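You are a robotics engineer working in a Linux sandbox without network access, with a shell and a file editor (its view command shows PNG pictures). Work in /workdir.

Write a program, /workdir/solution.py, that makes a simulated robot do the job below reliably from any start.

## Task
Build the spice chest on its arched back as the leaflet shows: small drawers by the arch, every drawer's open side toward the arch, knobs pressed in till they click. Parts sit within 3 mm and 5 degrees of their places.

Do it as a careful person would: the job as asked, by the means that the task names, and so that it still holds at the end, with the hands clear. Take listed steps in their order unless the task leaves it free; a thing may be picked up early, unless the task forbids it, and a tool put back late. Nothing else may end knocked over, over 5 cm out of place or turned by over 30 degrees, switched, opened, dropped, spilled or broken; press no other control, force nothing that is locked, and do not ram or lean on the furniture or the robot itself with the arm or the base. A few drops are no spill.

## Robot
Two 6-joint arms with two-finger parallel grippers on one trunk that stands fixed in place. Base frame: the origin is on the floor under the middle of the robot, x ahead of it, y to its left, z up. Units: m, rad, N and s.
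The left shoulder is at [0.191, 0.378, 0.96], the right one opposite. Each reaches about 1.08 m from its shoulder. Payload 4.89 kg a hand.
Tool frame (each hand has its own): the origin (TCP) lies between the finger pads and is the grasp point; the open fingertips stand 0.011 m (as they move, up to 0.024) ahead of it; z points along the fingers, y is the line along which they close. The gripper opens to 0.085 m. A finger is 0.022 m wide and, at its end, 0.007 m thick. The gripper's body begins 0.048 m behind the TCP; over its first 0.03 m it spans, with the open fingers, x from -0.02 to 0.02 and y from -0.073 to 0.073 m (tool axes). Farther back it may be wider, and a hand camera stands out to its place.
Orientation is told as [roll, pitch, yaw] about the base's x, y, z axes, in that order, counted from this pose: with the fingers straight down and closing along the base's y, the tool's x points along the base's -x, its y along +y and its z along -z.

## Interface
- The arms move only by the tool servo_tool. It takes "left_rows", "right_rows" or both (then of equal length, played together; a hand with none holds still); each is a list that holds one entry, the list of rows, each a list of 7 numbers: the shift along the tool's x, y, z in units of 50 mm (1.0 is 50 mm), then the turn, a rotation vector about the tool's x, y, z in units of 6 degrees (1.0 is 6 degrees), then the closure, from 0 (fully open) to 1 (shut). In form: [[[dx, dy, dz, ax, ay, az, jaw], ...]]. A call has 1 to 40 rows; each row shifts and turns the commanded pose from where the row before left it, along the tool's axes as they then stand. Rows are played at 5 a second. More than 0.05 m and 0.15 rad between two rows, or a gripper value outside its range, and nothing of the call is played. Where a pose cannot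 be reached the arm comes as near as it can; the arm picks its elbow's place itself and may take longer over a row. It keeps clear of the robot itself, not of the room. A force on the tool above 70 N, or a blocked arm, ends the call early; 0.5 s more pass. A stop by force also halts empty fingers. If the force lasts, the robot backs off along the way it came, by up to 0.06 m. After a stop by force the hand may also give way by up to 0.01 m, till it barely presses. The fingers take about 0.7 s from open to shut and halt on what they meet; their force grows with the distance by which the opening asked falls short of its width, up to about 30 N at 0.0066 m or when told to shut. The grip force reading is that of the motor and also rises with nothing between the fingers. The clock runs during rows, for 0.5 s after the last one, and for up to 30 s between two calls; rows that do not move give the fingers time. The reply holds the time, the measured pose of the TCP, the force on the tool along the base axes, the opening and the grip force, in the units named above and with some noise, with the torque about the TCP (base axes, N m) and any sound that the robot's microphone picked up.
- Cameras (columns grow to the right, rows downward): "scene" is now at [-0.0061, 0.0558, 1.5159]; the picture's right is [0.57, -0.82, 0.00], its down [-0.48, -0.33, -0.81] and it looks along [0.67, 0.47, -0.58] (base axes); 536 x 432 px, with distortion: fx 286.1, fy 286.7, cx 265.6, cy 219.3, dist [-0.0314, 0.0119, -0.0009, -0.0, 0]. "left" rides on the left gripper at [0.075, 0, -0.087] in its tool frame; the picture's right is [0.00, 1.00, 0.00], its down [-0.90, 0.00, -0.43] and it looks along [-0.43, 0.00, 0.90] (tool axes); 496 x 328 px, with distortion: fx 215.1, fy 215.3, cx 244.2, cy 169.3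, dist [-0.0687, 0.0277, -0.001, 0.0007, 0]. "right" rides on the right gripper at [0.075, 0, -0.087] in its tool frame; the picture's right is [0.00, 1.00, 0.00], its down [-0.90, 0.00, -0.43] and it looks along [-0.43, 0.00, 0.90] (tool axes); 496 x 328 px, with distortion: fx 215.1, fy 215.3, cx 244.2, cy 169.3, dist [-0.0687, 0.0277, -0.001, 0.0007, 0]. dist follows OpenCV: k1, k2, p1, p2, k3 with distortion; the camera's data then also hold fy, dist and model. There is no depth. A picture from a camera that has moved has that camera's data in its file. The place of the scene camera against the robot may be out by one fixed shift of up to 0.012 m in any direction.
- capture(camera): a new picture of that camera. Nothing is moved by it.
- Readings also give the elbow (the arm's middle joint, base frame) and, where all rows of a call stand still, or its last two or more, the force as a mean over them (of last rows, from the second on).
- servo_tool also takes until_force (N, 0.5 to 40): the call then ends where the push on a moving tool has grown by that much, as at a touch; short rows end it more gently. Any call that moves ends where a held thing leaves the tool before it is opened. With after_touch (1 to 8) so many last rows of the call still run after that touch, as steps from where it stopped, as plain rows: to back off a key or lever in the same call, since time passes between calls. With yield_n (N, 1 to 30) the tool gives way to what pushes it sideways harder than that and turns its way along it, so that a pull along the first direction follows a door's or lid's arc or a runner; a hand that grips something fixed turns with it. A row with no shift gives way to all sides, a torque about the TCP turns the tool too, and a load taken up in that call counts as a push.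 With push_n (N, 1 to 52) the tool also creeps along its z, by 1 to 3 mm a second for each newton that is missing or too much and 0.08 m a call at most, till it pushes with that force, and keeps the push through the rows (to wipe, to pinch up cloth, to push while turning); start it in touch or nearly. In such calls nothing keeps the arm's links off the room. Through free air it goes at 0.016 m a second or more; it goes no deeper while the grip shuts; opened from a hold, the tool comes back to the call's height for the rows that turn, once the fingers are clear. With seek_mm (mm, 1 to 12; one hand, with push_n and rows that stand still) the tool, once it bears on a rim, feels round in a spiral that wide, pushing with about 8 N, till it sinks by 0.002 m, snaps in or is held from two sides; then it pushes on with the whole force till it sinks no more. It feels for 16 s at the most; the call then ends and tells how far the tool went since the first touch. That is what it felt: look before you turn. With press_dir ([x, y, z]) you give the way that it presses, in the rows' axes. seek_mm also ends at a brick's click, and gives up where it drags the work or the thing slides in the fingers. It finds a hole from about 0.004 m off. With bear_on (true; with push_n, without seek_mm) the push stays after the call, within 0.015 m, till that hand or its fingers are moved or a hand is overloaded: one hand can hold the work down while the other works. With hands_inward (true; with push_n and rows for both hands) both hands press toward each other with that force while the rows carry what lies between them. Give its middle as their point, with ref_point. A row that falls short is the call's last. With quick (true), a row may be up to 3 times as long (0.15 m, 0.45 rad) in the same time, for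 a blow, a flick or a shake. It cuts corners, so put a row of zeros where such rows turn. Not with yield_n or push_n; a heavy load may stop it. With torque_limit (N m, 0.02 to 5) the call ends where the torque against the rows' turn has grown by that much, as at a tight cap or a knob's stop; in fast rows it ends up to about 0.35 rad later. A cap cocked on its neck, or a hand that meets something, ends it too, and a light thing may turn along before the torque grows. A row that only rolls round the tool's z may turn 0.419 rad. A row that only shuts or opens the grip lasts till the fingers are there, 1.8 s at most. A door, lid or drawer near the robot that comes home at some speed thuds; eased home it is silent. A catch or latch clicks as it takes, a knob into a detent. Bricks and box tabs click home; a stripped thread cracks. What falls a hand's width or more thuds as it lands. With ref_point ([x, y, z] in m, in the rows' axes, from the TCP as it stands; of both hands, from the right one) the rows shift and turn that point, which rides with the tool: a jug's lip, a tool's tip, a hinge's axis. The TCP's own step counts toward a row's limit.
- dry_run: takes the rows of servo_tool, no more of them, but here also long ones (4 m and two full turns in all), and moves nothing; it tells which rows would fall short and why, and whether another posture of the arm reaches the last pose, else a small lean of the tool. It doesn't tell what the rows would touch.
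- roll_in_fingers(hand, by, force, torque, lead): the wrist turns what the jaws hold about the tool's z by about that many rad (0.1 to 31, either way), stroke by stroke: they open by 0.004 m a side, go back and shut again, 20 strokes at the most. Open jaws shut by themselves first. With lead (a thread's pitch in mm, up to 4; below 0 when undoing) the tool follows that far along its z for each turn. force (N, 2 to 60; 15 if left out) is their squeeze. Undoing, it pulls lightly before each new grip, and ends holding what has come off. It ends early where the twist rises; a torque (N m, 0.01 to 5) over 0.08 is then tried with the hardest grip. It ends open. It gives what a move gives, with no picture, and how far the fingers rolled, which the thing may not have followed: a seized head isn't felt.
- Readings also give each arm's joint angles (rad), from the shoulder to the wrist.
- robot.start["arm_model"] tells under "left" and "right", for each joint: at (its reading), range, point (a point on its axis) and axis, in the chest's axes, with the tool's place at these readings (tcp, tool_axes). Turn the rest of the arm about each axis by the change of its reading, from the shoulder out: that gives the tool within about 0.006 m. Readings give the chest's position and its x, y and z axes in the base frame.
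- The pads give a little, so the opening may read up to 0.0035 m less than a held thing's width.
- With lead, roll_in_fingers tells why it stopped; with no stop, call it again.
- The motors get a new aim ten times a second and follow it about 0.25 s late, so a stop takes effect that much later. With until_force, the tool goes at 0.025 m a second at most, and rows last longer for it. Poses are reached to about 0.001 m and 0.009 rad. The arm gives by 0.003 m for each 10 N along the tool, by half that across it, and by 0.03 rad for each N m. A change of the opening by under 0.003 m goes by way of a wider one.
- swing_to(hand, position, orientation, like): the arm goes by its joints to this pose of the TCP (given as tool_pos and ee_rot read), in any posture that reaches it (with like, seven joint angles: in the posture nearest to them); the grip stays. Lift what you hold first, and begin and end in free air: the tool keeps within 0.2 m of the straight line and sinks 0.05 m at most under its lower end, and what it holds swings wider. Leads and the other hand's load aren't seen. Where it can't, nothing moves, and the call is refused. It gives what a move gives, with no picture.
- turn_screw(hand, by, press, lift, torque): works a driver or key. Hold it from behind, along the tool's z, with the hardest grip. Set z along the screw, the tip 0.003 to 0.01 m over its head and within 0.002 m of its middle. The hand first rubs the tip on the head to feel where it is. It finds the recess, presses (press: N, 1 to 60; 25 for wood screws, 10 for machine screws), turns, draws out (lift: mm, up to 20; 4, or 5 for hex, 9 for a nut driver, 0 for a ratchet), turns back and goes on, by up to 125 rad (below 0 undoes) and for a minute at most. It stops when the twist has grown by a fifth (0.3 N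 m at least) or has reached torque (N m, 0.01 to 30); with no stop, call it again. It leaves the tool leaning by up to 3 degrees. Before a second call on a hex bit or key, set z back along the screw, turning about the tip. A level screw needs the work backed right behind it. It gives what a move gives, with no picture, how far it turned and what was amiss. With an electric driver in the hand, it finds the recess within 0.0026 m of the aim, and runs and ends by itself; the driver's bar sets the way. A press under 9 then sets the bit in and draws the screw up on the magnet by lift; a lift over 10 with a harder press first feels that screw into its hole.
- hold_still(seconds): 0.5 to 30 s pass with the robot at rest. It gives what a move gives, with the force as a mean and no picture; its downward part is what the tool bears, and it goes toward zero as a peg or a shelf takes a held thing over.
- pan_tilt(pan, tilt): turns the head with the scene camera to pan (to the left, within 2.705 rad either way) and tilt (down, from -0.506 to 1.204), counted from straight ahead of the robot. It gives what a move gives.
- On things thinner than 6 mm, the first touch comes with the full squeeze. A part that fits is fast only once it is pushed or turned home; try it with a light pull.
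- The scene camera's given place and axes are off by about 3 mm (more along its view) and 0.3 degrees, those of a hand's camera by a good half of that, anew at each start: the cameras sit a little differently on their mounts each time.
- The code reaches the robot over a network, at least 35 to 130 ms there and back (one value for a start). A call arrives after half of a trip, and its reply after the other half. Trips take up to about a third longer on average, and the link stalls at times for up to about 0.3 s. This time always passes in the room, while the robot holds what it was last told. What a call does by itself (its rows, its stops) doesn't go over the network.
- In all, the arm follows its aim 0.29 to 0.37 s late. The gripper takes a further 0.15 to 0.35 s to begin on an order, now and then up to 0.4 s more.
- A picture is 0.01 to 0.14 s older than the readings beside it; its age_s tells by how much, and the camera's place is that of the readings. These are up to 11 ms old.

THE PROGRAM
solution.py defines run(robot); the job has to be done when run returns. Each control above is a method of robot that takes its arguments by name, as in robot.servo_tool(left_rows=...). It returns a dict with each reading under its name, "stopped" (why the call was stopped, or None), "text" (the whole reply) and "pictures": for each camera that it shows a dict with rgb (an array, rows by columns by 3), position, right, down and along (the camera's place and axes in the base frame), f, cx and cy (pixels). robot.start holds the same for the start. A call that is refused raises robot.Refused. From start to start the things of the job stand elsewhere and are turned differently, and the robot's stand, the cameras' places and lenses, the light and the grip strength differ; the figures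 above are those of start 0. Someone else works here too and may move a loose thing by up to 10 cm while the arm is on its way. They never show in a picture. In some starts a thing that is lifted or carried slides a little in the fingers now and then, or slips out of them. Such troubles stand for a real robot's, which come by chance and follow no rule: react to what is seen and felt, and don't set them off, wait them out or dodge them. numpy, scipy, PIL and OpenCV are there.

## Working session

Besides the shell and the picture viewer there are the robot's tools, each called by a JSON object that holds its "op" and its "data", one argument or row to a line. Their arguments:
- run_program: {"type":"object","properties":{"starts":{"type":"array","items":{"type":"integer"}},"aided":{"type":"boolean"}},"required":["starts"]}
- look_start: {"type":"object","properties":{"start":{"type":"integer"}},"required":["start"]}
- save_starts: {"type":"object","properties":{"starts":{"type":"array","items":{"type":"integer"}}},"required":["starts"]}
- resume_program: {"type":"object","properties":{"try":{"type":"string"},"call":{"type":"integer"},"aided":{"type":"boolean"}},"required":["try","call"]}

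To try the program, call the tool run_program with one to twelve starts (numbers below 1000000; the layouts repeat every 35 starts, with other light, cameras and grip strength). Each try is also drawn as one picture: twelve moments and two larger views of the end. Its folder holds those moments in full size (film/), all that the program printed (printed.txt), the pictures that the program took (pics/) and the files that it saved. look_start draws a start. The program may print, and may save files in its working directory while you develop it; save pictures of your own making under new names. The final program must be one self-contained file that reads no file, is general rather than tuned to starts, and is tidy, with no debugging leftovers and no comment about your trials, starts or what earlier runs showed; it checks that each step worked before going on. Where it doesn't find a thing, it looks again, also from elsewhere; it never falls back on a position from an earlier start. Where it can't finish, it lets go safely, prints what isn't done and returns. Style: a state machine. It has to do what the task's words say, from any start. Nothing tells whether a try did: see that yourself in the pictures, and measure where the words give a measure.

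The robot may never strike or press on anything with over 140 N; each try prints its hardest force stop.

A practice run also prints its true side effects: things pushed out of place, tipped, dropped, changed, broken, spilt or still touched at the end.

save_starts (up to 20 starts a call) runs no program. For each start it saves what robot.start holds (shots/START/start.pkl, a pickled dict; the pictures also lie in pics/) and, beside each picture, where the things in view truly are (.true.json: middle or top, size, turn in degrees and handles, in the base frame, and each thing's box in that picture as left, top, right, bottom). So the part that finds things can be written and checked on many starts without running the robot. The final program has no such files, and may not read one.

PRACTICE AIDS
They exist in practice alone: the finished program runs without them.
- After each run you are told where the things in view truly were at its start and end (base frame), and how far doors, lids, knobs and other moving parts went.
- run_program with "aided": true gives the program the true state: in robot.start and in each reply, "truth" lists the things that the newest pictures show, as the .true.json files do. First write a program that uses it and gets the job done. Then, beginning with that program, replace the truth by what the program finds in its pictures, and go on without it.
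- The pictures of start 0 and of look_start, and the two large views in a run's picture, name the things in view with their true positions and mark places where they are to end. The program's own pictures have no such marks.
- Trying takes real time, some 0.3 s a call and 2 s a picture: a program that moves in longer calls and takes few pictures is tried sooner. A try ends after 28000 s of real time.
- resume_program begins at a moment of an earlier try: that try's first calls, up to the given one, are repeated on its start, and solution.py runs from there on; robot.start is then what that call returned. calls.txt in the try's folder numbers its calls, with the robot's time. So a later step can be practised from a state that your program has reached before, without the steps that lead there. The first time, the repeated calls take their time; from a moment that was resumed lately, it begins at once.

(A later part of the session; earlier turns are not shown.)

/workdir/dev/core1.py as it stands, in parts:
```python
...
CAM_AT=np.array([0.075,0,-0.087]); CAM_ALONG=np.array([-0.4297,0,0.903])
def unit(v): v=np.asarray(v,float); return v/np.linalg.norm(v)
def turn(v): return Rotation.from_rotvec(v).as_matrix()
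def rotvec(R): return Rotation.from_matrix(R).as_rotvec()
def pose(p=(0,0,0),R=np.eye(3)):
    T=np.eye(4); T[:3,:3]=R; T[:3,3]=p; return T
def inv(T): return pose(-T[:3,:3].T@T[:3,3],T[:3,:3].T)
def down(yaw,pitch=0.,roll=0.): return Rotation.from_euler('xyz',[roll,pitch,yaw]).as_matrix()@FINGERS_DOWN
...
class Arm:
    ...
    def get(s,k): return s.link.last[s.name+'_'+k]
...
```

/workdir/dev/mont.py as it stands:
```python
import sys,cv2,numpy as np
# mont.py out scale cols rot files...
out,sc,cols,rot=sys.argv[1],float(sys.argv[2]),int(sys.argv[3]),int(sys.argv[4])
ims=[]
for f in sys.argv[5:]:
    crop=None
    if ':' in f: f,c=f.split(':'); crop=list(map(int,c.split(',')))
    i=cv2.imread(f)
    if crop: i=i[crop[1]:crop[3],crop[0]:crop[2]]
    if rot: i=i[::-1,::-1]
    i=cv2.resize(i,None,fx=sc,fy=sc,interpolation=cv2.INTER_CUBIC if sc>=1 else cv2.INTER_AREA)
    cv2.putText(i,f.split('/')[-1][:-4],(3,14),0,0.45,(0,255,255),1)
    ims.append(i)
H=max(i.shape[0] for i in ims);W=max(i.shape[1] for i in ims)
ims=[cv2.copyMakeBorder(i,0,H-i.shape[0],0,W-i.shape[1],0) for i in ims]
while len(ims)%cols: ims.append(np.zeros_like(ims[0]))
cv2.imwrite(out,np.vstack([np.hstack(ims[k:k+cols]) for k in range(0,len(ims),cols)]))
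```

View /workdir/v/a.png

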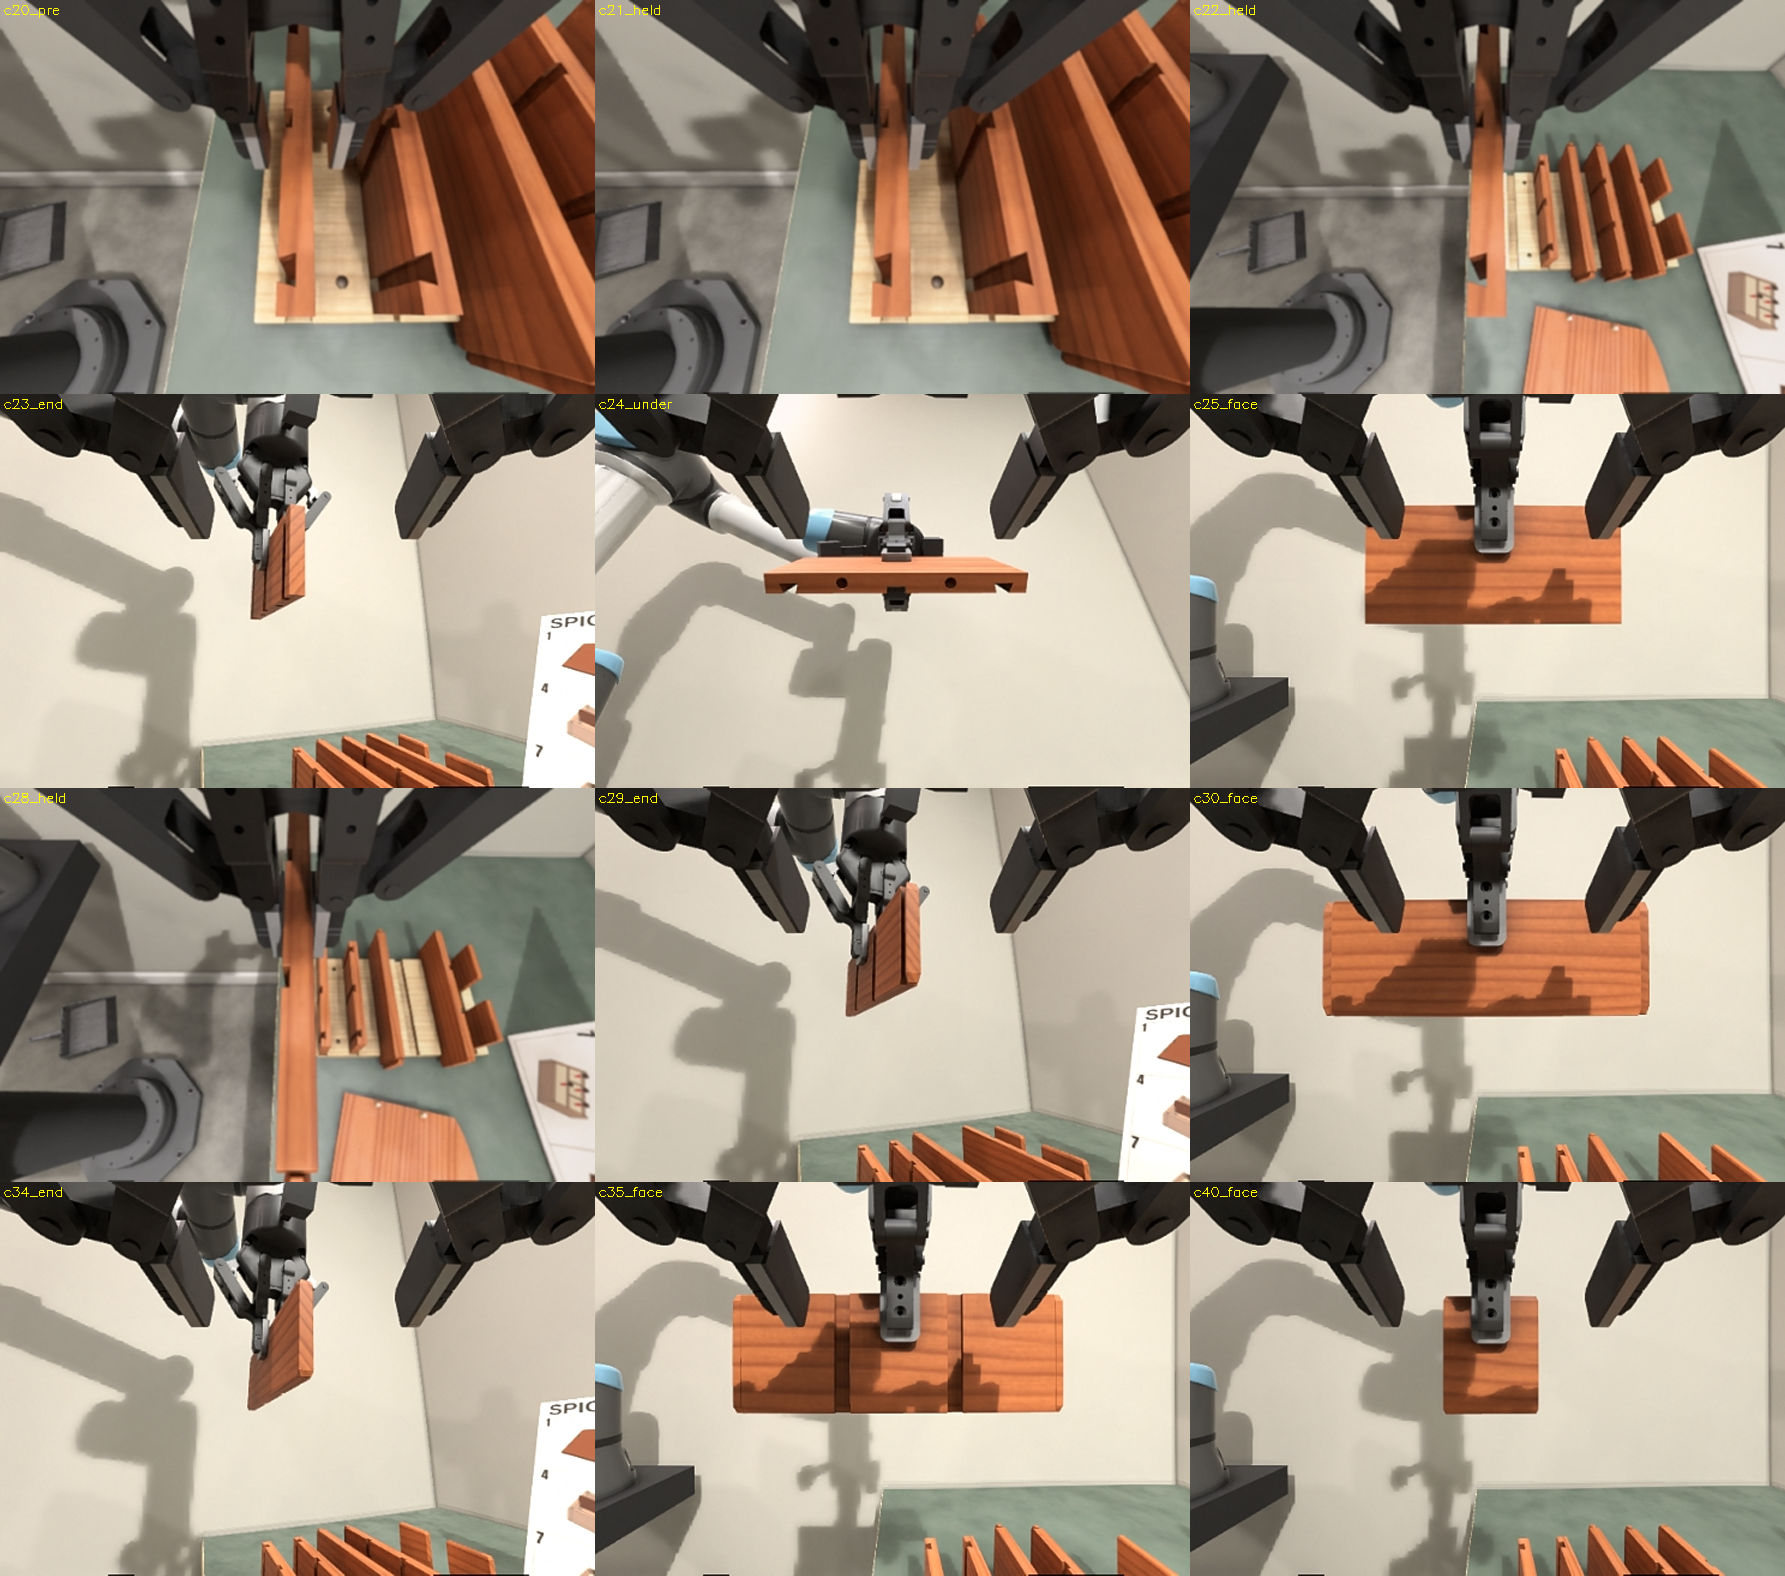

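View /workdir/v/b.png

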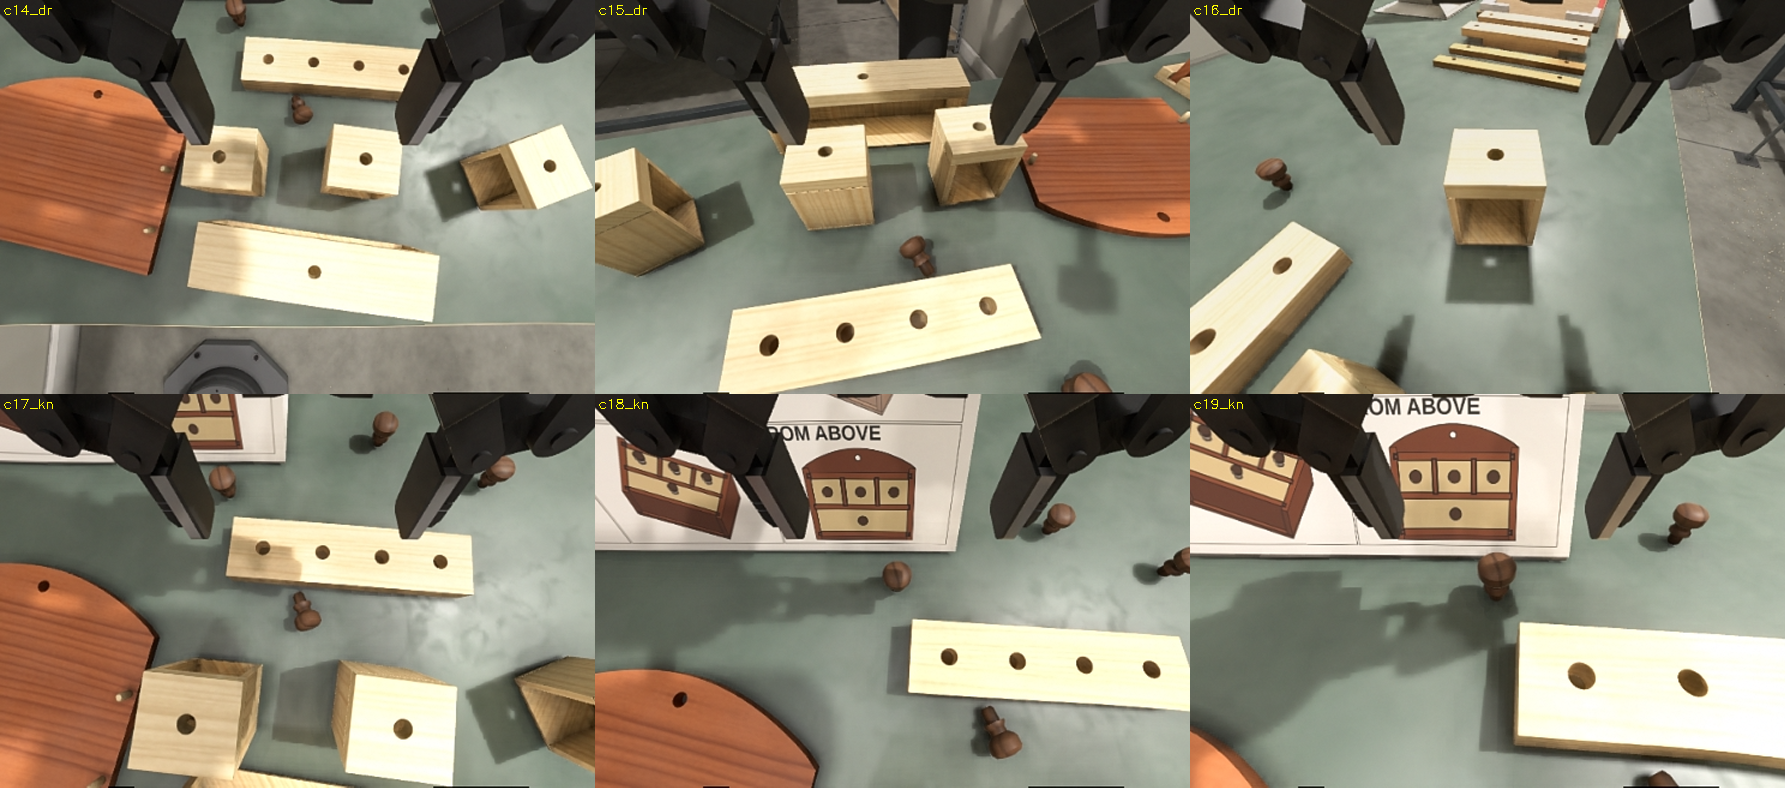

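```bash
cd /workdir; D=runs/008_start6; python3 dev/mont.py v/a.png 6 4 1 $D/c22_held.png:215,55,285,125 $D/c24_under.png:280,140,360,200 $D/c30_face.png:325,125,395,185 $D/c35_face.png:325,125,395,185 $D/c40_face.png:230,125,300,185 $D/c29_end.png:205,145,265,215 $D/c18_kn.png:125,10,195,80 $D/c17_kn.png:360,50,425,110;  python3 dev/mont.py v/b.png 1.2 3 1 $D/c0[0-9]*.png $D/c1[01]*.png
```

```text
(no output)
```

View /workdir/v/a.png

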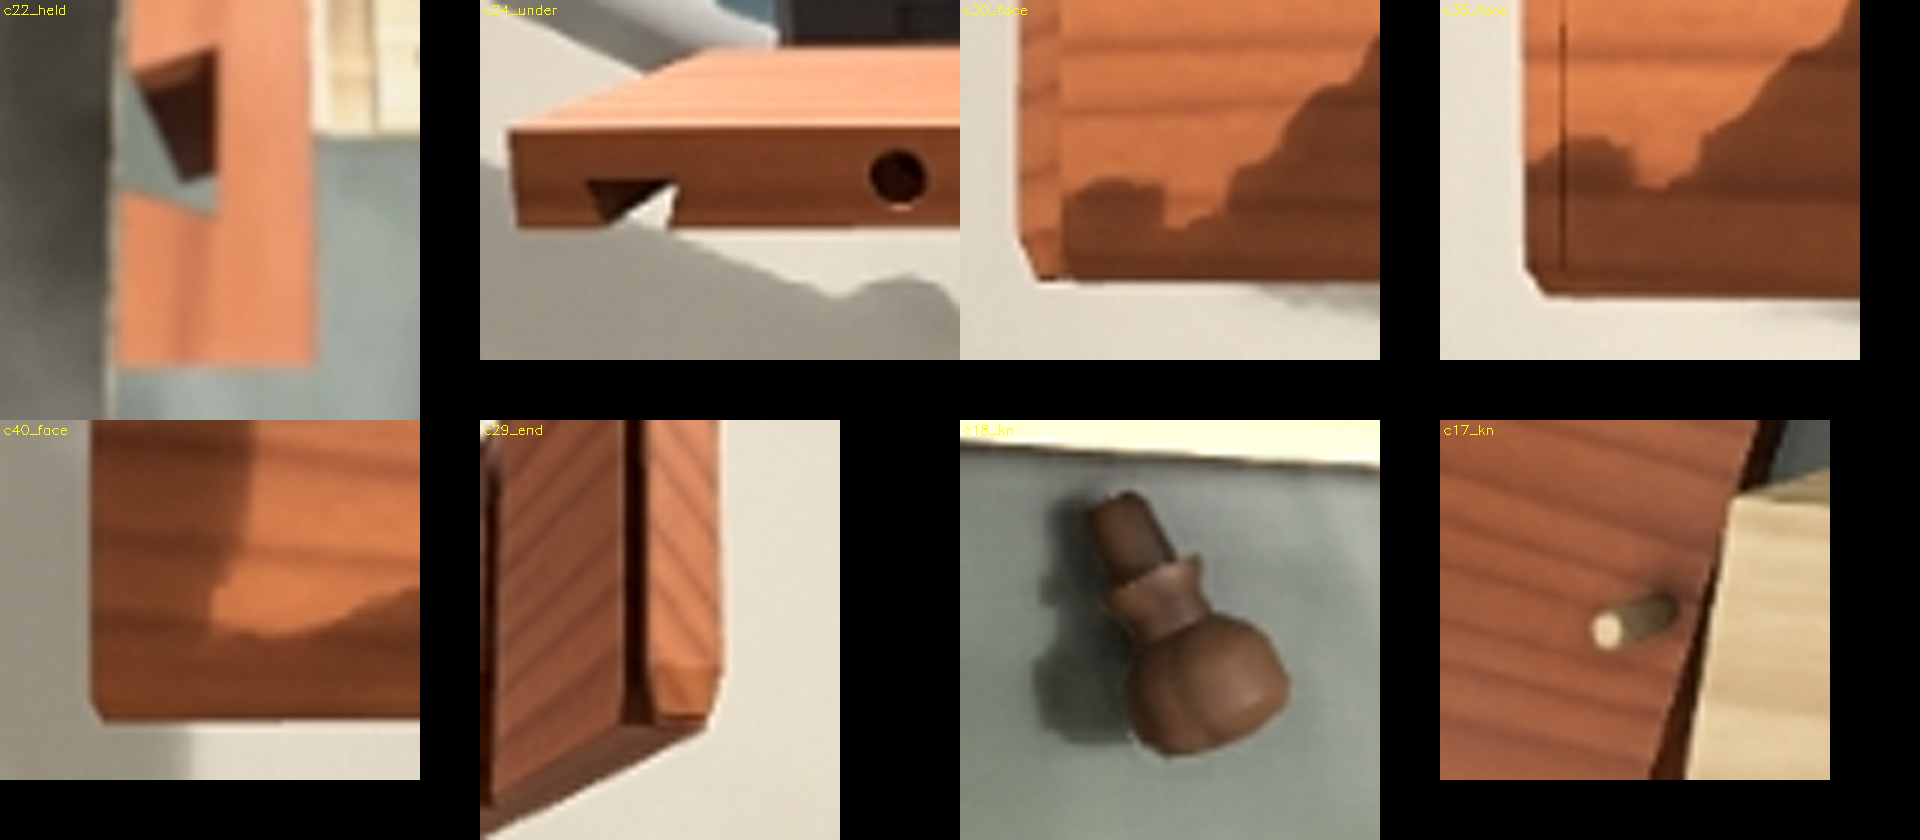

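View /workdir/v/b.png

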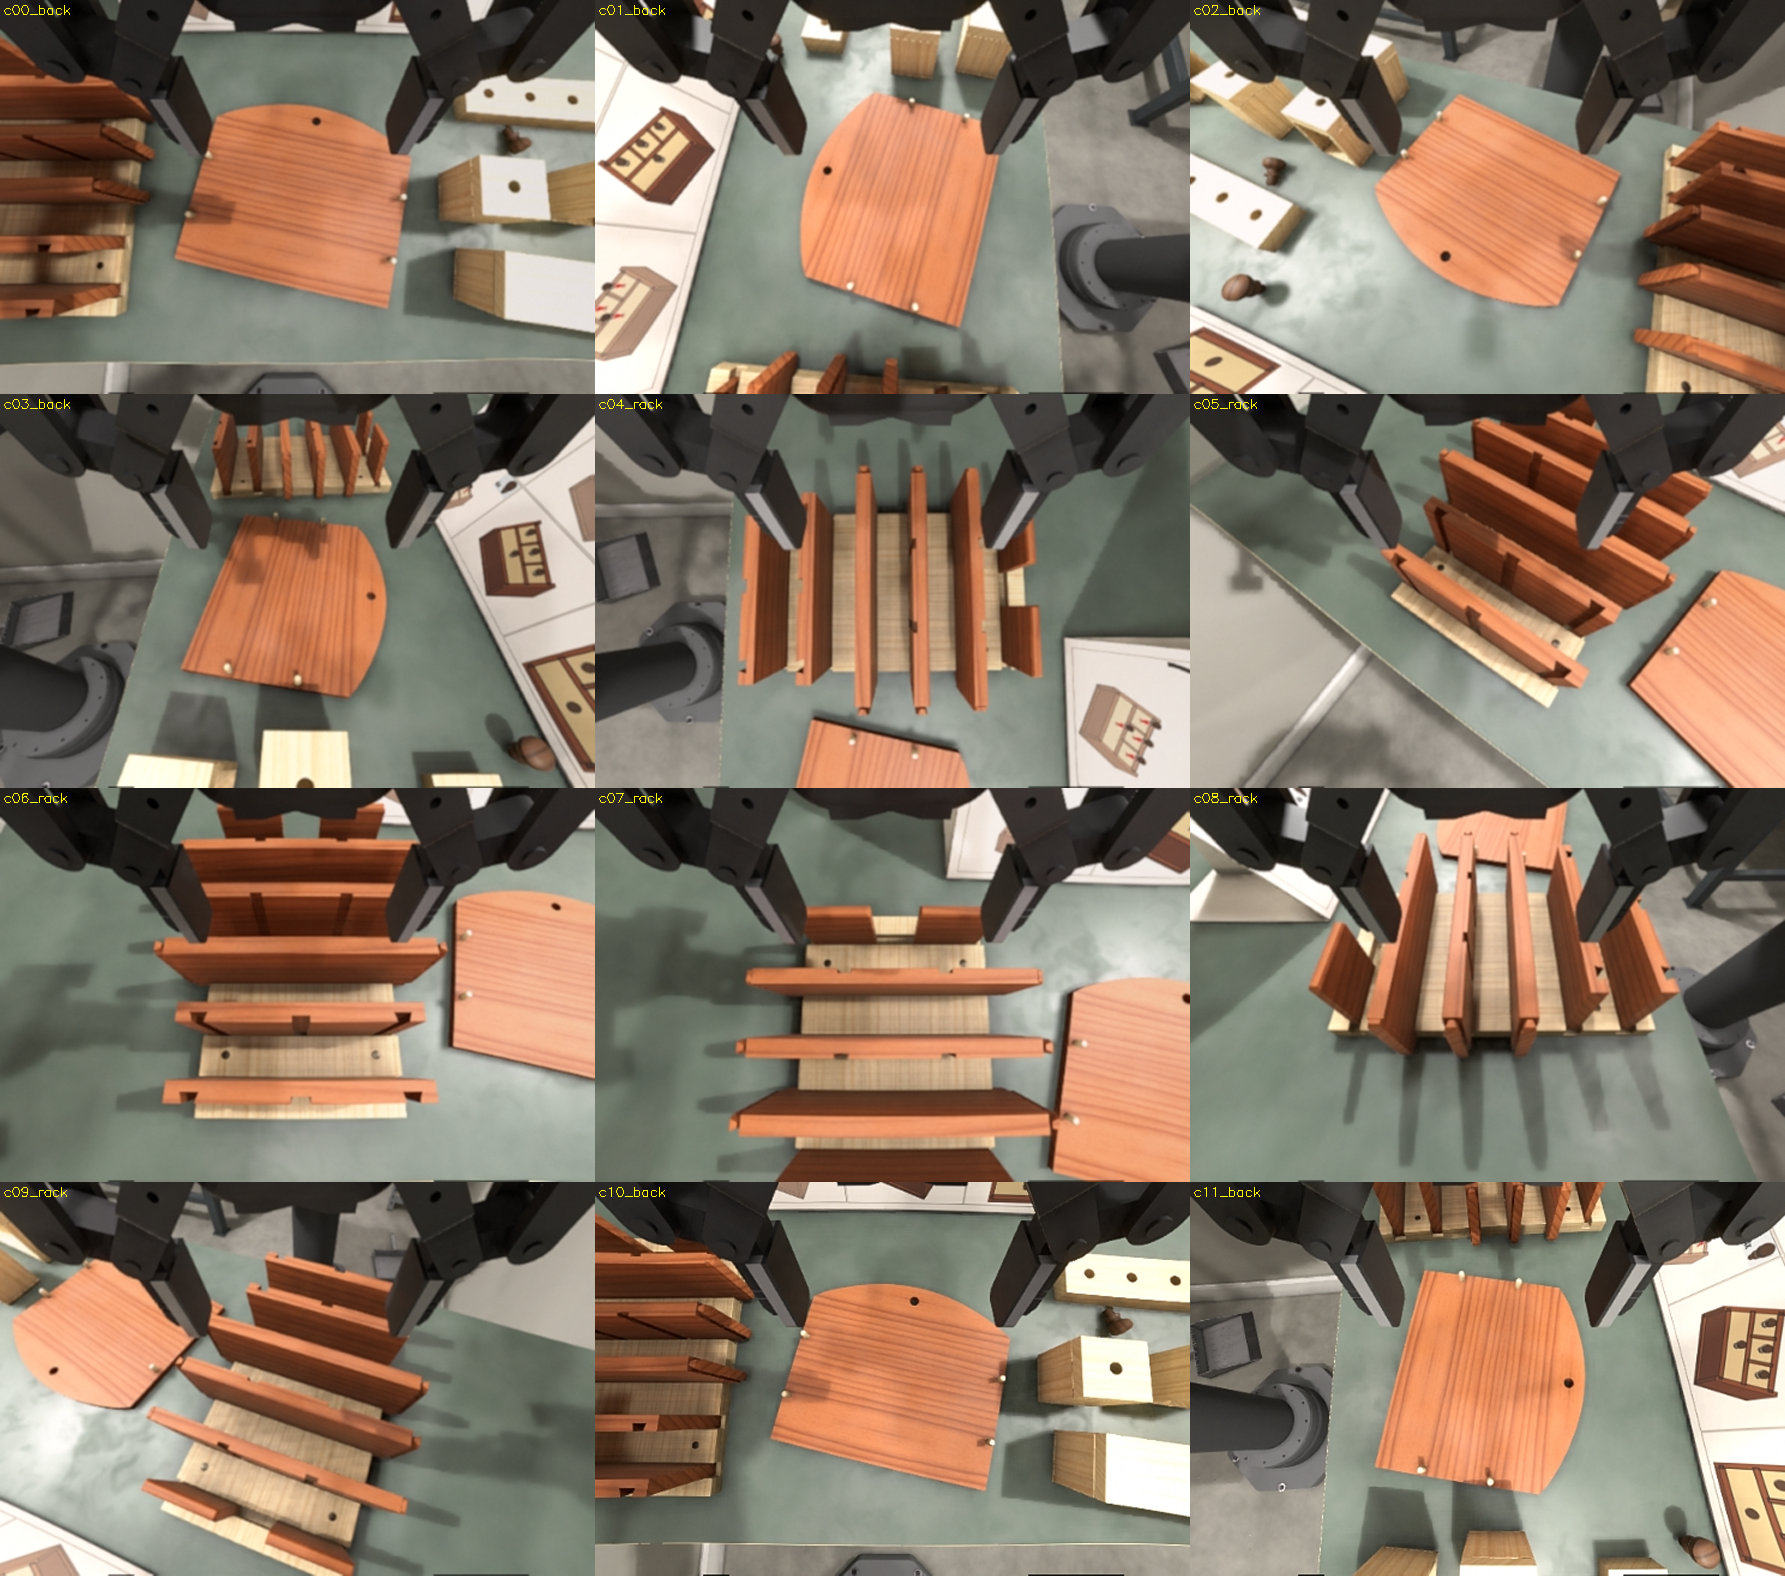

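```bash
cd /workdir; cat > dev/vis1.py <<'EOF'
import glob,pickle,numpy as np,cv2
from core1 import *
class View:
    def __init__(s,pic,mount,name=''):
        s.rgb=np.asarray(pic['rgb'],np.float32); s.mount=mount; s.name=name
        R=np.c_[pic['right'],pic['down'],pic['along']]; u,_,v=np.linalg.svd(R)
        s.given=pose(pic['position'],u@v)
        s.f=np.array([pic['f'],pic.get('fy',pic['f'])]); s.c=np.array([pic['cx'],pic['cy']]); s.dist=np.array(pic.get('dist',np.zeros(5)),float)
    @property
    def T(s): return s.given@s.mount
    def project(s,P):
        T=s.T; q=(P-T[:3,3])@T[:3,:3]
        z=np.maximum(q[...,2],1e-4); x=q[...,0]/z; y=q[...,1]/z; r=np.minimum(x*x+y*y,4); k1,k2,p1,p2,k3=s.dist
        g=1+r*(k1+r*(k2+r*k3))
        return np.stack([x*g+2*p1*x*y+p2*(r+2*x*x),y*g+p1*(r+2*y*y)+2*p2*x*y],-1)*s.f+s.c
    def sample(s,uv,img=None):
        sh=uv.shape[:-1]; m=uv.reshape(sh[0],-1,2).astype(np.float32)
        return cv2.remap(s.rgb if img is None else img,m,None,cv2.INTER_CUBIC).reshape(*sh,-1)
    def ortho(s,T,xr,yr,res):
        x,y=np.meshgrid(np.arange(xr[0],xr[1],res),np.arange(yr[1],yr[0],-res))
        return s.sample(s.project(np.stack([x,y,0*x],-1)@T[:3,:3].T+T[:3,3]))
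def load(run,mounts):
    V={}
    for f in sorted(glob.glob(run+'/c*.pkl')):
        d=pickle.load(open(f,'rb')); (c,p),=d['pictures'].items()
        v=View(p,mounts[c],c); l=d['last']; v.tool={h:pose(l[h+'_tool_pos'],down(*l[h+'_ee_rot'][::-1])) for h in('left','right')}
        V[int(f.split('/')[-1][1:3])]=v
    return V
def measure(v,P,D,rng):
    uv=v.project(P); t=v.project(P+1e-4*D)-uv; t/=np.linalg.norm(t,axis=1,keepdims=True); n=t[:,::-1]*[1,-1]
    s=np.arange(-rng-1.5,rng+1.51,0.25)
    prof=sum(v.sample(uv[:,None]+k*t[:,None]+s[None,:,None]*n[:,None]) for k in(-1,0,1))/3
    g=np.linalg.norm(prof[:,4:]-prof[:,:-4],axis=2); s=s[2:-2]
    i=np.clip(np.argmax(g*np.exp(-s**2/2/rng**2)*((g>=np.roll(g,1,1))&(g>=np.roll(g,-1,1))),1),1,len(s)-2); r=np.arange(len(P))
    a,b,c=g[r,i-1],g[r,i],g[r,i+1]; off=s[i]+0.25*np.clip((a-c)/(2*(a-2*b+c)-1e-9),-1,1)
    ok=(b>8)&(uv>8).all(1)&(uv<[488,320]).all(1)&(prof.max(2).min(1)>45)&(abs(off)<rng)
    lum=prof.mean(2); con=(lum[:,-1]-lum[:,0])/(lum[:,-1]+lum[:,0]+1)
    return uv+off[:,None]*n,n,ok,con
EOF
cat > dev/geo_back.py <<'EOF'
from vis1 import *
from scipy.optimize import least_squares
np.set_printoptions(precision=2,suppress=True,linewidth=150)
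M={'left':np.eye(4),'right':np.eye(4)}
V=load('../runs/008_start6',M)
for i in (0,1,2,3,10,11,12,13,21,22): X=inv(V[i].tool[V[i].name])@V[i].given; print(i,X[:3,3]*1e3,rotvec(X[:3,:3])*1e3)
ids=[0,1,2,3,10,11,12,13,6,7,14,15,17]
def model(x):
    w,y0,y1,y2,hy,hr=x
    t=np.linspace(0.04,0.96,40)[:,None]; P=[];D=[]
    for a,b in (((-w,y1),(-w,y0)),((-w,y0),(w,y0)),((w,y0),(w,y1))):
        a=np.r_[a,0];b=np.r_[b,0];P.append(a+t*(b-a));D.append(0*t+unit(b-a))
    h=y2-y1; R=(w*w+h*h)/2/h; a=np.arcsin(w/R)*(2*t[:,0]-1)
    P.append(np.c_[R*np.sin(a),y2-R+R*np.cos(a),0*a]);D.append(np.c_[-np.cos(a),np.sin(a),0*a])
    a=np.arange(12)*np.pi/6
    P.append(np.c_[hr*np.sin(a),hy+hr*np.cos(a),0*a]);D.append(np.c_[np.cos(a),-np.sin(a),0*a])
    return np.vstack(P),np.vstack(D)
x0=np.r_[0.752-0.017*0.974,-0.041+0.017*0.225,0.748,np.radians(-103),np.zeros(12),0.106,-0.076,0.076,0.11,0.095,0.004,0,0,0]
sig=np.r_[1,1,1,1,[0.003]*3,[0.005]*3,[0.003]*3,[0.005]*3,[1]*6,0.01,0.01,1]
f0=V[0].f.copy()
def setx(x):
    for k,h in enumerate(M): M[h][:]=pose(x[4+6*k:7+6*k],turn(x[7+6*k:10+6*k]))
    for v in V.values(): v.f=f0*(1+x[22+(v.name=='right')])
    T=pose(x[:3],turn([0,0,x[3]])); P,D=model(x[16:22]); return P@T[:3,:3].T+T[:3,3],D@T[:3,:3].T
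x=x0.copy()
for rng in (6,4,2,1.5,1.5):
    P,D=setx(x); obs=[measure(V[i],P,D,rng) for i in ids]
    def res(x,sep=False):
        P,D=setx(x); r=[(((V[i].project(P)-u)*n).sum(1)+x[24]*c)*ok for i,(u,n,ok,c) in zip(ids,obs)]
        return r if sep else np.r_[np.concatenate(r),0.3*(x-x0)/sig]
    x=least_squares(res,x,loss='cauchy',f_scale=rng/8,x_scale=1e-3).x
r=res(x,True)
print('pose',x[:4]*1e3,'\nL',x[4:10]*1e3,'\nR',x[10:16]*1e3,'\ndims',x[16:22]*1e3,'f',x[22:24]*1e3,'bias',x[24])
for i,ri,o in zip(ids,r,obs): print(i,o[2].sum(),'%.3f'%np.median(abs(ri[o[2]])),np.array([np.median(ri[k:k+40][o[2][k:k+40]]) if o[2][k:k+40].sum()>5 else 9 for k in range(0,200,40)]))
print('arch',np.array([np.median([ri[k] for ri,o in zip(r,obs) if o[2][k]]) for k in range(120,160,2)]))
pickle.dump((M,x),open('cal8.pkl','wb'))
EOF
cd dev; python3 geo_back.py
```

```text
0 [ 74.99   0.05 -87.31] [-349.61 -346.07 1542.79]
1 [ 75.03   0.12 -87.1 ] [-346.29 -348.62 1541.96]
2 [ 75.04   0.03 -87.48] [-347.33 -349.49 1542.89]
3 [ 74.64   0.2  -87.34] [-350.45 -348.67 1544.2 ]
10 [ 75.32   0.2  -86.18] [-350.13 -347.28 1542.15]
11 [ 74.54   0.57 -86.28] [-349.94 -348.48 1543.01]
12 [ 74.68   0.01 -86.31] [-349.1  -350.36 1542.35]
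13 [ 75.47  -0.26 -86.15] [-347.71 -348.32 1542.65]
21 [ 74.98  -0.25 -87.05] [-351.38 -348.47 1544.52]
22 [ 75.04  -0.22 -87.13] [-351.48 -350.37 1541.82]
pose [  734.23   -36.96   748.47 -1796.99] 
L [-0.37  0.91 -4.1  -2.66 -2.67  2.18] 
R [ 1.34 -3.07  1.56 -5.48  1.92  0.65] 
dims [105.92 -75.84  76.56 110.01  94.4    4.71] f [11.63  6.71] bias -0.35000731489524056
0 165 0.163 [-0.04 -0.19  0.11  0.11  0.2 ]
1 156 0.137 [ 0.02 -0.12 -0.15 -0.01  0.18]
2 170 0.125 [ 0.05  0.03  0.05  0.46 -0.04]
3 161 0.135 [ 0.08 -0.04  0.06  0.33  0.06]
10 168 0.181 [-0.22  0.08 -0.02 -0.35 -0.06]
11 167 0.142 [ 0.06  0.13  0.02 -0.26 -0.07]
12 160 0.151 [-0.01  0.07 -0.12 -0.13 -0.26]
13 151 0.182 [-0.17  0.06 -0.12 -0.51  9.  ]
6 99 0.128 [ 0.15 -0.1   9.   -0.07  0.16]
7 58 0.060 [ 0.01  9.    9.   -0.04  9.  ]
14 84 0.096 [ 9.   -0.01 -0.03  0.16 -0.2 ]
15 72 0.238 [ 0.49  0.18  0.16  0.09 -0.23]
17 45 0.212 [ 9.    9.   -0.13 -0.    9.  ]
arch [ 0.19  0.22 -0.01 -0.18 -0.22 -0.26 -0.15  0.04  0.1   0.08  0.17  0.16  0.02  0.06 -0.31 -0.39 -0.22 -0.25 -0.    0.28]
```

```bash
cd /workdir/dev; cat > t.py <<'EOF'
from vis1 import *
np.set_printoptions(precision=1,suppress=True,linewidth=150)
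M={'left':np.eye(4),'right':np.eye(4)}
V=load('../runs/008_start6',M)
N=pose(CAM_AT,np.c_[[0,1,0],np.cross(unit(CAM_ALONG),[0,1,0]),unit(CAM_ALONG)])
for h in M:
  for i,v in V.items():
    if v.name==h and i<29:
        A=v.tool[h]@N; print(h[0],i,v.tool[h][:3,3]*1e3,'base d',(v.given[:3,3]-A[:3,3])*1e3,rotvec(v.given[:3,:3]@A[:3,:3].T)*1e3)
for s in range(8):
    d=pickle.load(open(f'../shots/{s}/start.pkl','rb')); o=[]
    for h in M:
        v=View(d['pictures'][h],M[h]); A=pose(d[h+'_tool_pos'],down(*d[h+'_ee_rot'][::-1]))@N
        o+=[(v.given[:3,3]-A[:3,3])*1e3,rotvec(v.given[:3,:3]@A[:3,:3].T)*1e3,(np.array(d['arm_model'][h]['tcp'])+[0,0,.96]-d[h+'_tool_pos'])*1e3]
    print(s,*o)
EOF
python3 t.py
sed 's/^ids=/N=pose(CAM_AT,np.c_[[0,1,0],np.cross(unit(CAM_ALONG),[0,1,0]),unit(CAM_ALONG)])\nfor v in V.values(): v.given=v.tool[v.name]@N\nids=/; /^for i in (0,1/d' geo_back.py > t.py; python3 t.py
```

```text
l 0 [753.9 -40.8 900.3] base d [0.1 0.1 0.3] [ 2.2  0.6 -0.2]
l 1 [753.  -31.9 904.4] base d [0.1 0.  0.1] [0.9 1.6 0.7]
l 2 [786.  -28.8 897.8] base d [ 0.  -0.   0.5] [ 1.2  0.5 -0.6]
l 3 [ 746.4 -113.   906.1] base d [-0.2  0.3  0.4] [ 1.6  1.6 -1.2]
l 4 [770.4 233.  905.7] base d [ 0.2 -0.1 -0.1] [2.4 1.3 0.1]
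l 5 [679.5 219.2 874.9] base d [-0.2  0.5  0.1] [ 0.6  1.3 -1.4]
l 6 [732.5 213.4 872.4] base d [-0.2 -0.   0.1] [ 2.   0.6 -0.6]
l 7 [852.6 212.3 871.6] base d [0.1 0.2 0.1] [ 0.8  0.4 -0.7]
l 8 [768.4 277.3 872.9] base d [-0.   0.3  0.1] [1.2 1.  0.9]
l 9 [779.1 214.9 909.8] base d [0.2 0.1 0.4] [2.3 1.5 0.4]
l 20 [655.2 212.1 811.5] base d [0.2 0.  0.2] [ 1.9  2.  -1.6]
l 21 [655.  212.1 811.7] base d [0.3 0.  0.1] [ 1.9  2.3 -1.7]
l 22 [ 619.8  148.6 1049.8] base d [ 0.2 -0.   0.1] [3.4 0.6 0.5]
l 26 [790.5 212.5 811.5] base d [ 0.1  0.2 -0.1] [2.  1.9 0. ]
l 27 [790.4 212.5 812. ] base d [0.3 0.2 0.1] [ 2.1  2.4 -0. ]
l 28 [ 623.3  147.1 1047.9] base d [0.1 0.1 0.4] [1.6 2.2 1.1]
r 10 [755.8 -42.  902.7] base d [-0.5  0.2 -0.7] [ 1.8 -0.5  0.3]
r 11 [752.9 -49.4 901.5] base d [-0.5  0.4 -0.8] [ 1.2  0.9 -0.5]
r 12 [786.1 -51.  897.3] base d [-0.3  0.1 -0.7] [ 1.3  1.4 -0.2]
r 13 [745.7  29.3 906.5] base d [-0.3  0.3 -0.9] [ 0.4  0.4 -0.2]
r 14 [ 740.7 -279.8  901.9] base d [-0.2  0.1 -0.6] [0.5 1.1 0.8]
r 15 [ 787.  -286.9  869.8] base d [-0.2  0.1 -1. ] [ 2.8  2.3 -0.3]
r 16 [ 728.8 -457.4  852.7] base d [-0.5  0.6 -1.1] [ 0.5  1.1 -1. ]
r 17 [ 843.3 -276.3  852.7] base d [-0.   0.2 -1.1] [ 2.3  0.4 -1.6]
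r 18 [ 908.4 -211.4  849.2] base d [-0.3  0.4 -0.5] [ 1.4  0.8 -1. ]
r 19 [ 909.9 -208.6  805.1] base d [-0.4  0.4 -1. ] [ 1.4  0.  -1.1]
r 23 [ 596.5   -0.6 1004.3] base d [-0.4 -0.  -1.3] [2.8 1.1 1. ]
r 24 [ 619.7   50.8 1020.8] base d [-0.3 -0.1 -1.1] [ 1.4  1.3 -1.2]
r 25 [ 620.4  100.5 1040.7] base d [-0.4  0.  -1. ] [ 1.6  1.3 -0.6]
0 [-0.1  0.   0.1] [ 1.  -0.   0.6] [-0.1 -0.2  0. ] [-0.2 -0.4 -1. ] [ 0.9 -0.   0.6] [ 0.   0.2 -0.1]
1 [ 0.2 -0.3  0.2] [-0.2 -1.3 -0.9] [-0.1 -0.2 -0.1] [ 0.1  0.7 -1.1] [-0.5 -1.3 -0.8] [0.  0.2 0.1]
2 [-0.  -0.2  0.3] [-1.6 -0.1 -0.4] [-0.1  0.1  0.1] [ 0.3  0.7 -1.3] [-0.9  0.4 -0.7] [-0.1  0.   0. ]
3 [-0.2  0.   0.2] [-0.4 -0.4 -1.7] [ 0.   0.  -0.1] [-0.6 -0.5 -1.1] [ 0.4  0.1 -1.4] [-0.1 -0.1  0. ]
4 [-0.1 -0.1  0.3] [-0.6  0.3 -2.3] [ 0.  -0.1  0.1] [ 0.6 -0.3 -1.2] [ 0.4  0.2 -2.7] [ 0.  0. -0.]
5 [-0.1  0.3  0.1] [-0.1 -0.1 -1.1] [ 0.   0.  -0.2] [-0.5 -0.4 -1.4] [ 0.1  0.  -1.3] [ 0.  -0.2 -0.1]
6 [0.1 0.1 0.4] [1.5 0.5 0. ] [-0.1  0.1  0.1] [-0.5  0.3 -0.9] [ 1.3  1.  -0.3] [ 0.   0.1 -0.1]
7 [-0.1  0.2  0.4] [ 1.  -1.3  0.1] [-0.1  0.2  0.1] [-0.5 -0.5 -1.5] [ 1.5 -1.3 -0.1] [ 0.1 -0.2  0. ]
pose [  734.45   -37.5    748.46 -1797.46] 
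L [-1.25  0.93 -7.1  -4.01  0.43  4.2 ] 
R [ 2.27 -1.99  4.55 -1.27 -0.48 -0.06] 
dims [105.87 -75.57  76.65 109.97  94.32   4.92] f [22.72 -2.55] bias -0.4872998077438916
0 165 0.146 [-0.07 -0.17  0.06  0.25  0.2 ]
1 155 0.118 [ 0.07 -0.02 -0.09  0.2   0.1 ]
2 168 0.131 [0.03 0.18 0.01 0.19 0.07]
3 162 0.148 [-0.11 -0.06  0.11  0.25  0.21]
10 168 0.170 [-0.15  0.15  0.03 -0.25 -0.01]
11 167 0.114 [ 0.03  0.13 -0.03  0.01 -0.11]
12 160 0.126 [ 0.01 -0.03 -0.11 -0.15 -0.11]
13 151 0.157 [-0.46  0.04  0.05 -0.07  9.  ]
6 99 0.136 [ 0.14 -0.09  9.    0.13  0.18]
7 58 0.123 [ 0.1   9.    9.   -0.18  9.  ]
14 84 0.162 [ 9.   -0.14 -0.44  0.08 -0.07]
15 71 0.147 [ 0.04 -0.04  9.   -0.04 -0.09]
17 47 0.243 [ 9.    9.   -0.18 -0.21 -0.21]
arch [ 0.18  0.34  0.04 -0.02 -0.27 -0.15 -0.02  0.08  0.13  0.15  0.18  0.2   0.13 -0.05 -0.05 -0.21 -0.18 -0.26  0.02  0.33]
```

```bash
cd /workdir/dev; sed -i 's/0.01,0.01,1\]/1e-5,1e-5,1]/; /^for i in (0,1/d' geo_back.py; python3 geo_back.py | head -4; cat > t.py <<'EOF'
from vis1 import *
from scipy.optimize import least_squares
np.set_printoptions(precision=2,suppress=True,linewidth=150)
M,x=pickle.load(open('cal8.pkl','rb'))
V=load('../runs/008_start6',M)
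T=pose(x[:3],turn([0,0,x[3]]))
# arch profile
xs=np.arange(-0.104,0.1041,0.004); out=[]
for i in (0,1,2,3,10,11,12,13):
    o=V[i].ortho(T,(-0.104,0.1042),(0.07,0.115),0.0002); g=cv2.GaussianBlur(o[...,0]-o[...,1],(0,0),2); g=np.diff(g,axis=0)
    out.append(0.115-(np.argmax(g,0)[::20]+0.5)*0.0002)
a=np.median(out,0); a=(a+a[::-1])/2
print(np.c_[xs,a,0.076+0.034*(1-(xs/0.106)**2)][26:].T*1e3)
# dowel tops
for sx in(-1,1):
  for sy in(-1,1):
    p0=np.array([sx*.1,sy*.032,.012]); obs=[]
    for i in (0,1,2,3,10,11,12,13,6,7,17):
        v=V[i]; u=v.project(T[:3,:3]@p0+T[:3,3])
        if (u<8).any() or (u>[488,320]).any(): continue
        g=np.stack(np.meshgrid(np.arange(-4,4.1,.25),np.arange(-4,4.1,.25)),-1)+u
        w=v.sample(g)[...,1]
        if w.max()<170: continue
        w=np.maximum(w-(w.max()-25),0); obs.append((v,(g*w[...,None]).sum((0,1))/w.sum()))
    r=least_squares(lambda p:np.concatenate([v.project(T[:3,:3]@p+T[:3,3])-u for v,u in obs]),p0,loss='cauchy',f_scale=.3); print(r.x*1e3,len(obs))
def grid(o,xr,yr,res,st=0.005):
    o=np.clip(o,0,255).astype(np.uint8)[...,::-1].copy()
    for x in np.arange(np.ceil(xr[0]/st)*st,xr[1],st):
        c=int(round((x-xr[0])/res)); o[::4,c]=(255,255,0); cv2.putText(o,'%d'%round(x*1e3),(c,12),0,.4,(0,255,255))
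    for y in np.arange(np.ceil(yr[0]/st+.01)*st,yr[1],st):
        c=int(round((yr[1]-y)/res)); o[c,::4]=(255,255,0)
    return o
ims=[]
for i,X in((6,0.655),(20,0.655),(7,0.79),(26,0.79),(7,0.835),(31,0.835),(36,0.88)):
    xr,yr,res=(-0.04,0.105),(-0.009,0.009),0.00008
    ims.append(grid(V[i].ortho(pose([X,0.212 if X<.87 else .257,0.816],turn([0,0,-np.pi/2])),xr,yr,res),xr,yr,res))
cv2.imwrite('../v/a.png',np.vstack(ims))
EOF
python3 t.py
```

```text
pose [  734.16   -36.93   748.65 -1797.32] 
L [-0.2   1.45 -1.33 -0.68 -3.27  2.26] 
R [ 1.5  -2.79  3.04 -4.49  1.42  0.61] 
dims [105.94 -75.78  76.68 110.09  94.47   4.78] f [0. 0.] bias -0.4097049889409923
[[  0.     4.     8.    12.    16.    20.    24.    28.    32.    36.    40.    44.    48.    52.    56.    60.    64.    68.    72.    76.    80.
   84.    88.    92.    96.   100.   104.  ]
 [110.8  110.4  110.4  110.2  109.9  109.5  108.6  108.25 107.45 106.8  105.9  104.9  103.55 102.45 101.25  99.85  98.6   97.05  95.3   93.75  91.95
   90.    88.1   85.75  83.7   81.2   78.2 ]
 [110.   109.95 109.81 109.56 109.23 108.79 108.26 107.63 106.9  106.08 105.16 104.14 103.03 101.82 100.51  99.11  97.61  96.01  94.31  92.52  90.63
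   88.65  86.57  84.39  82.11  79.74  77.27]]
[-99.92 -30.57  11.65] 8
[-99.81  31.3   11.41] 9
[100.46 -30.52  11.11] 8
[100.32  31.47  11.21] 9
```

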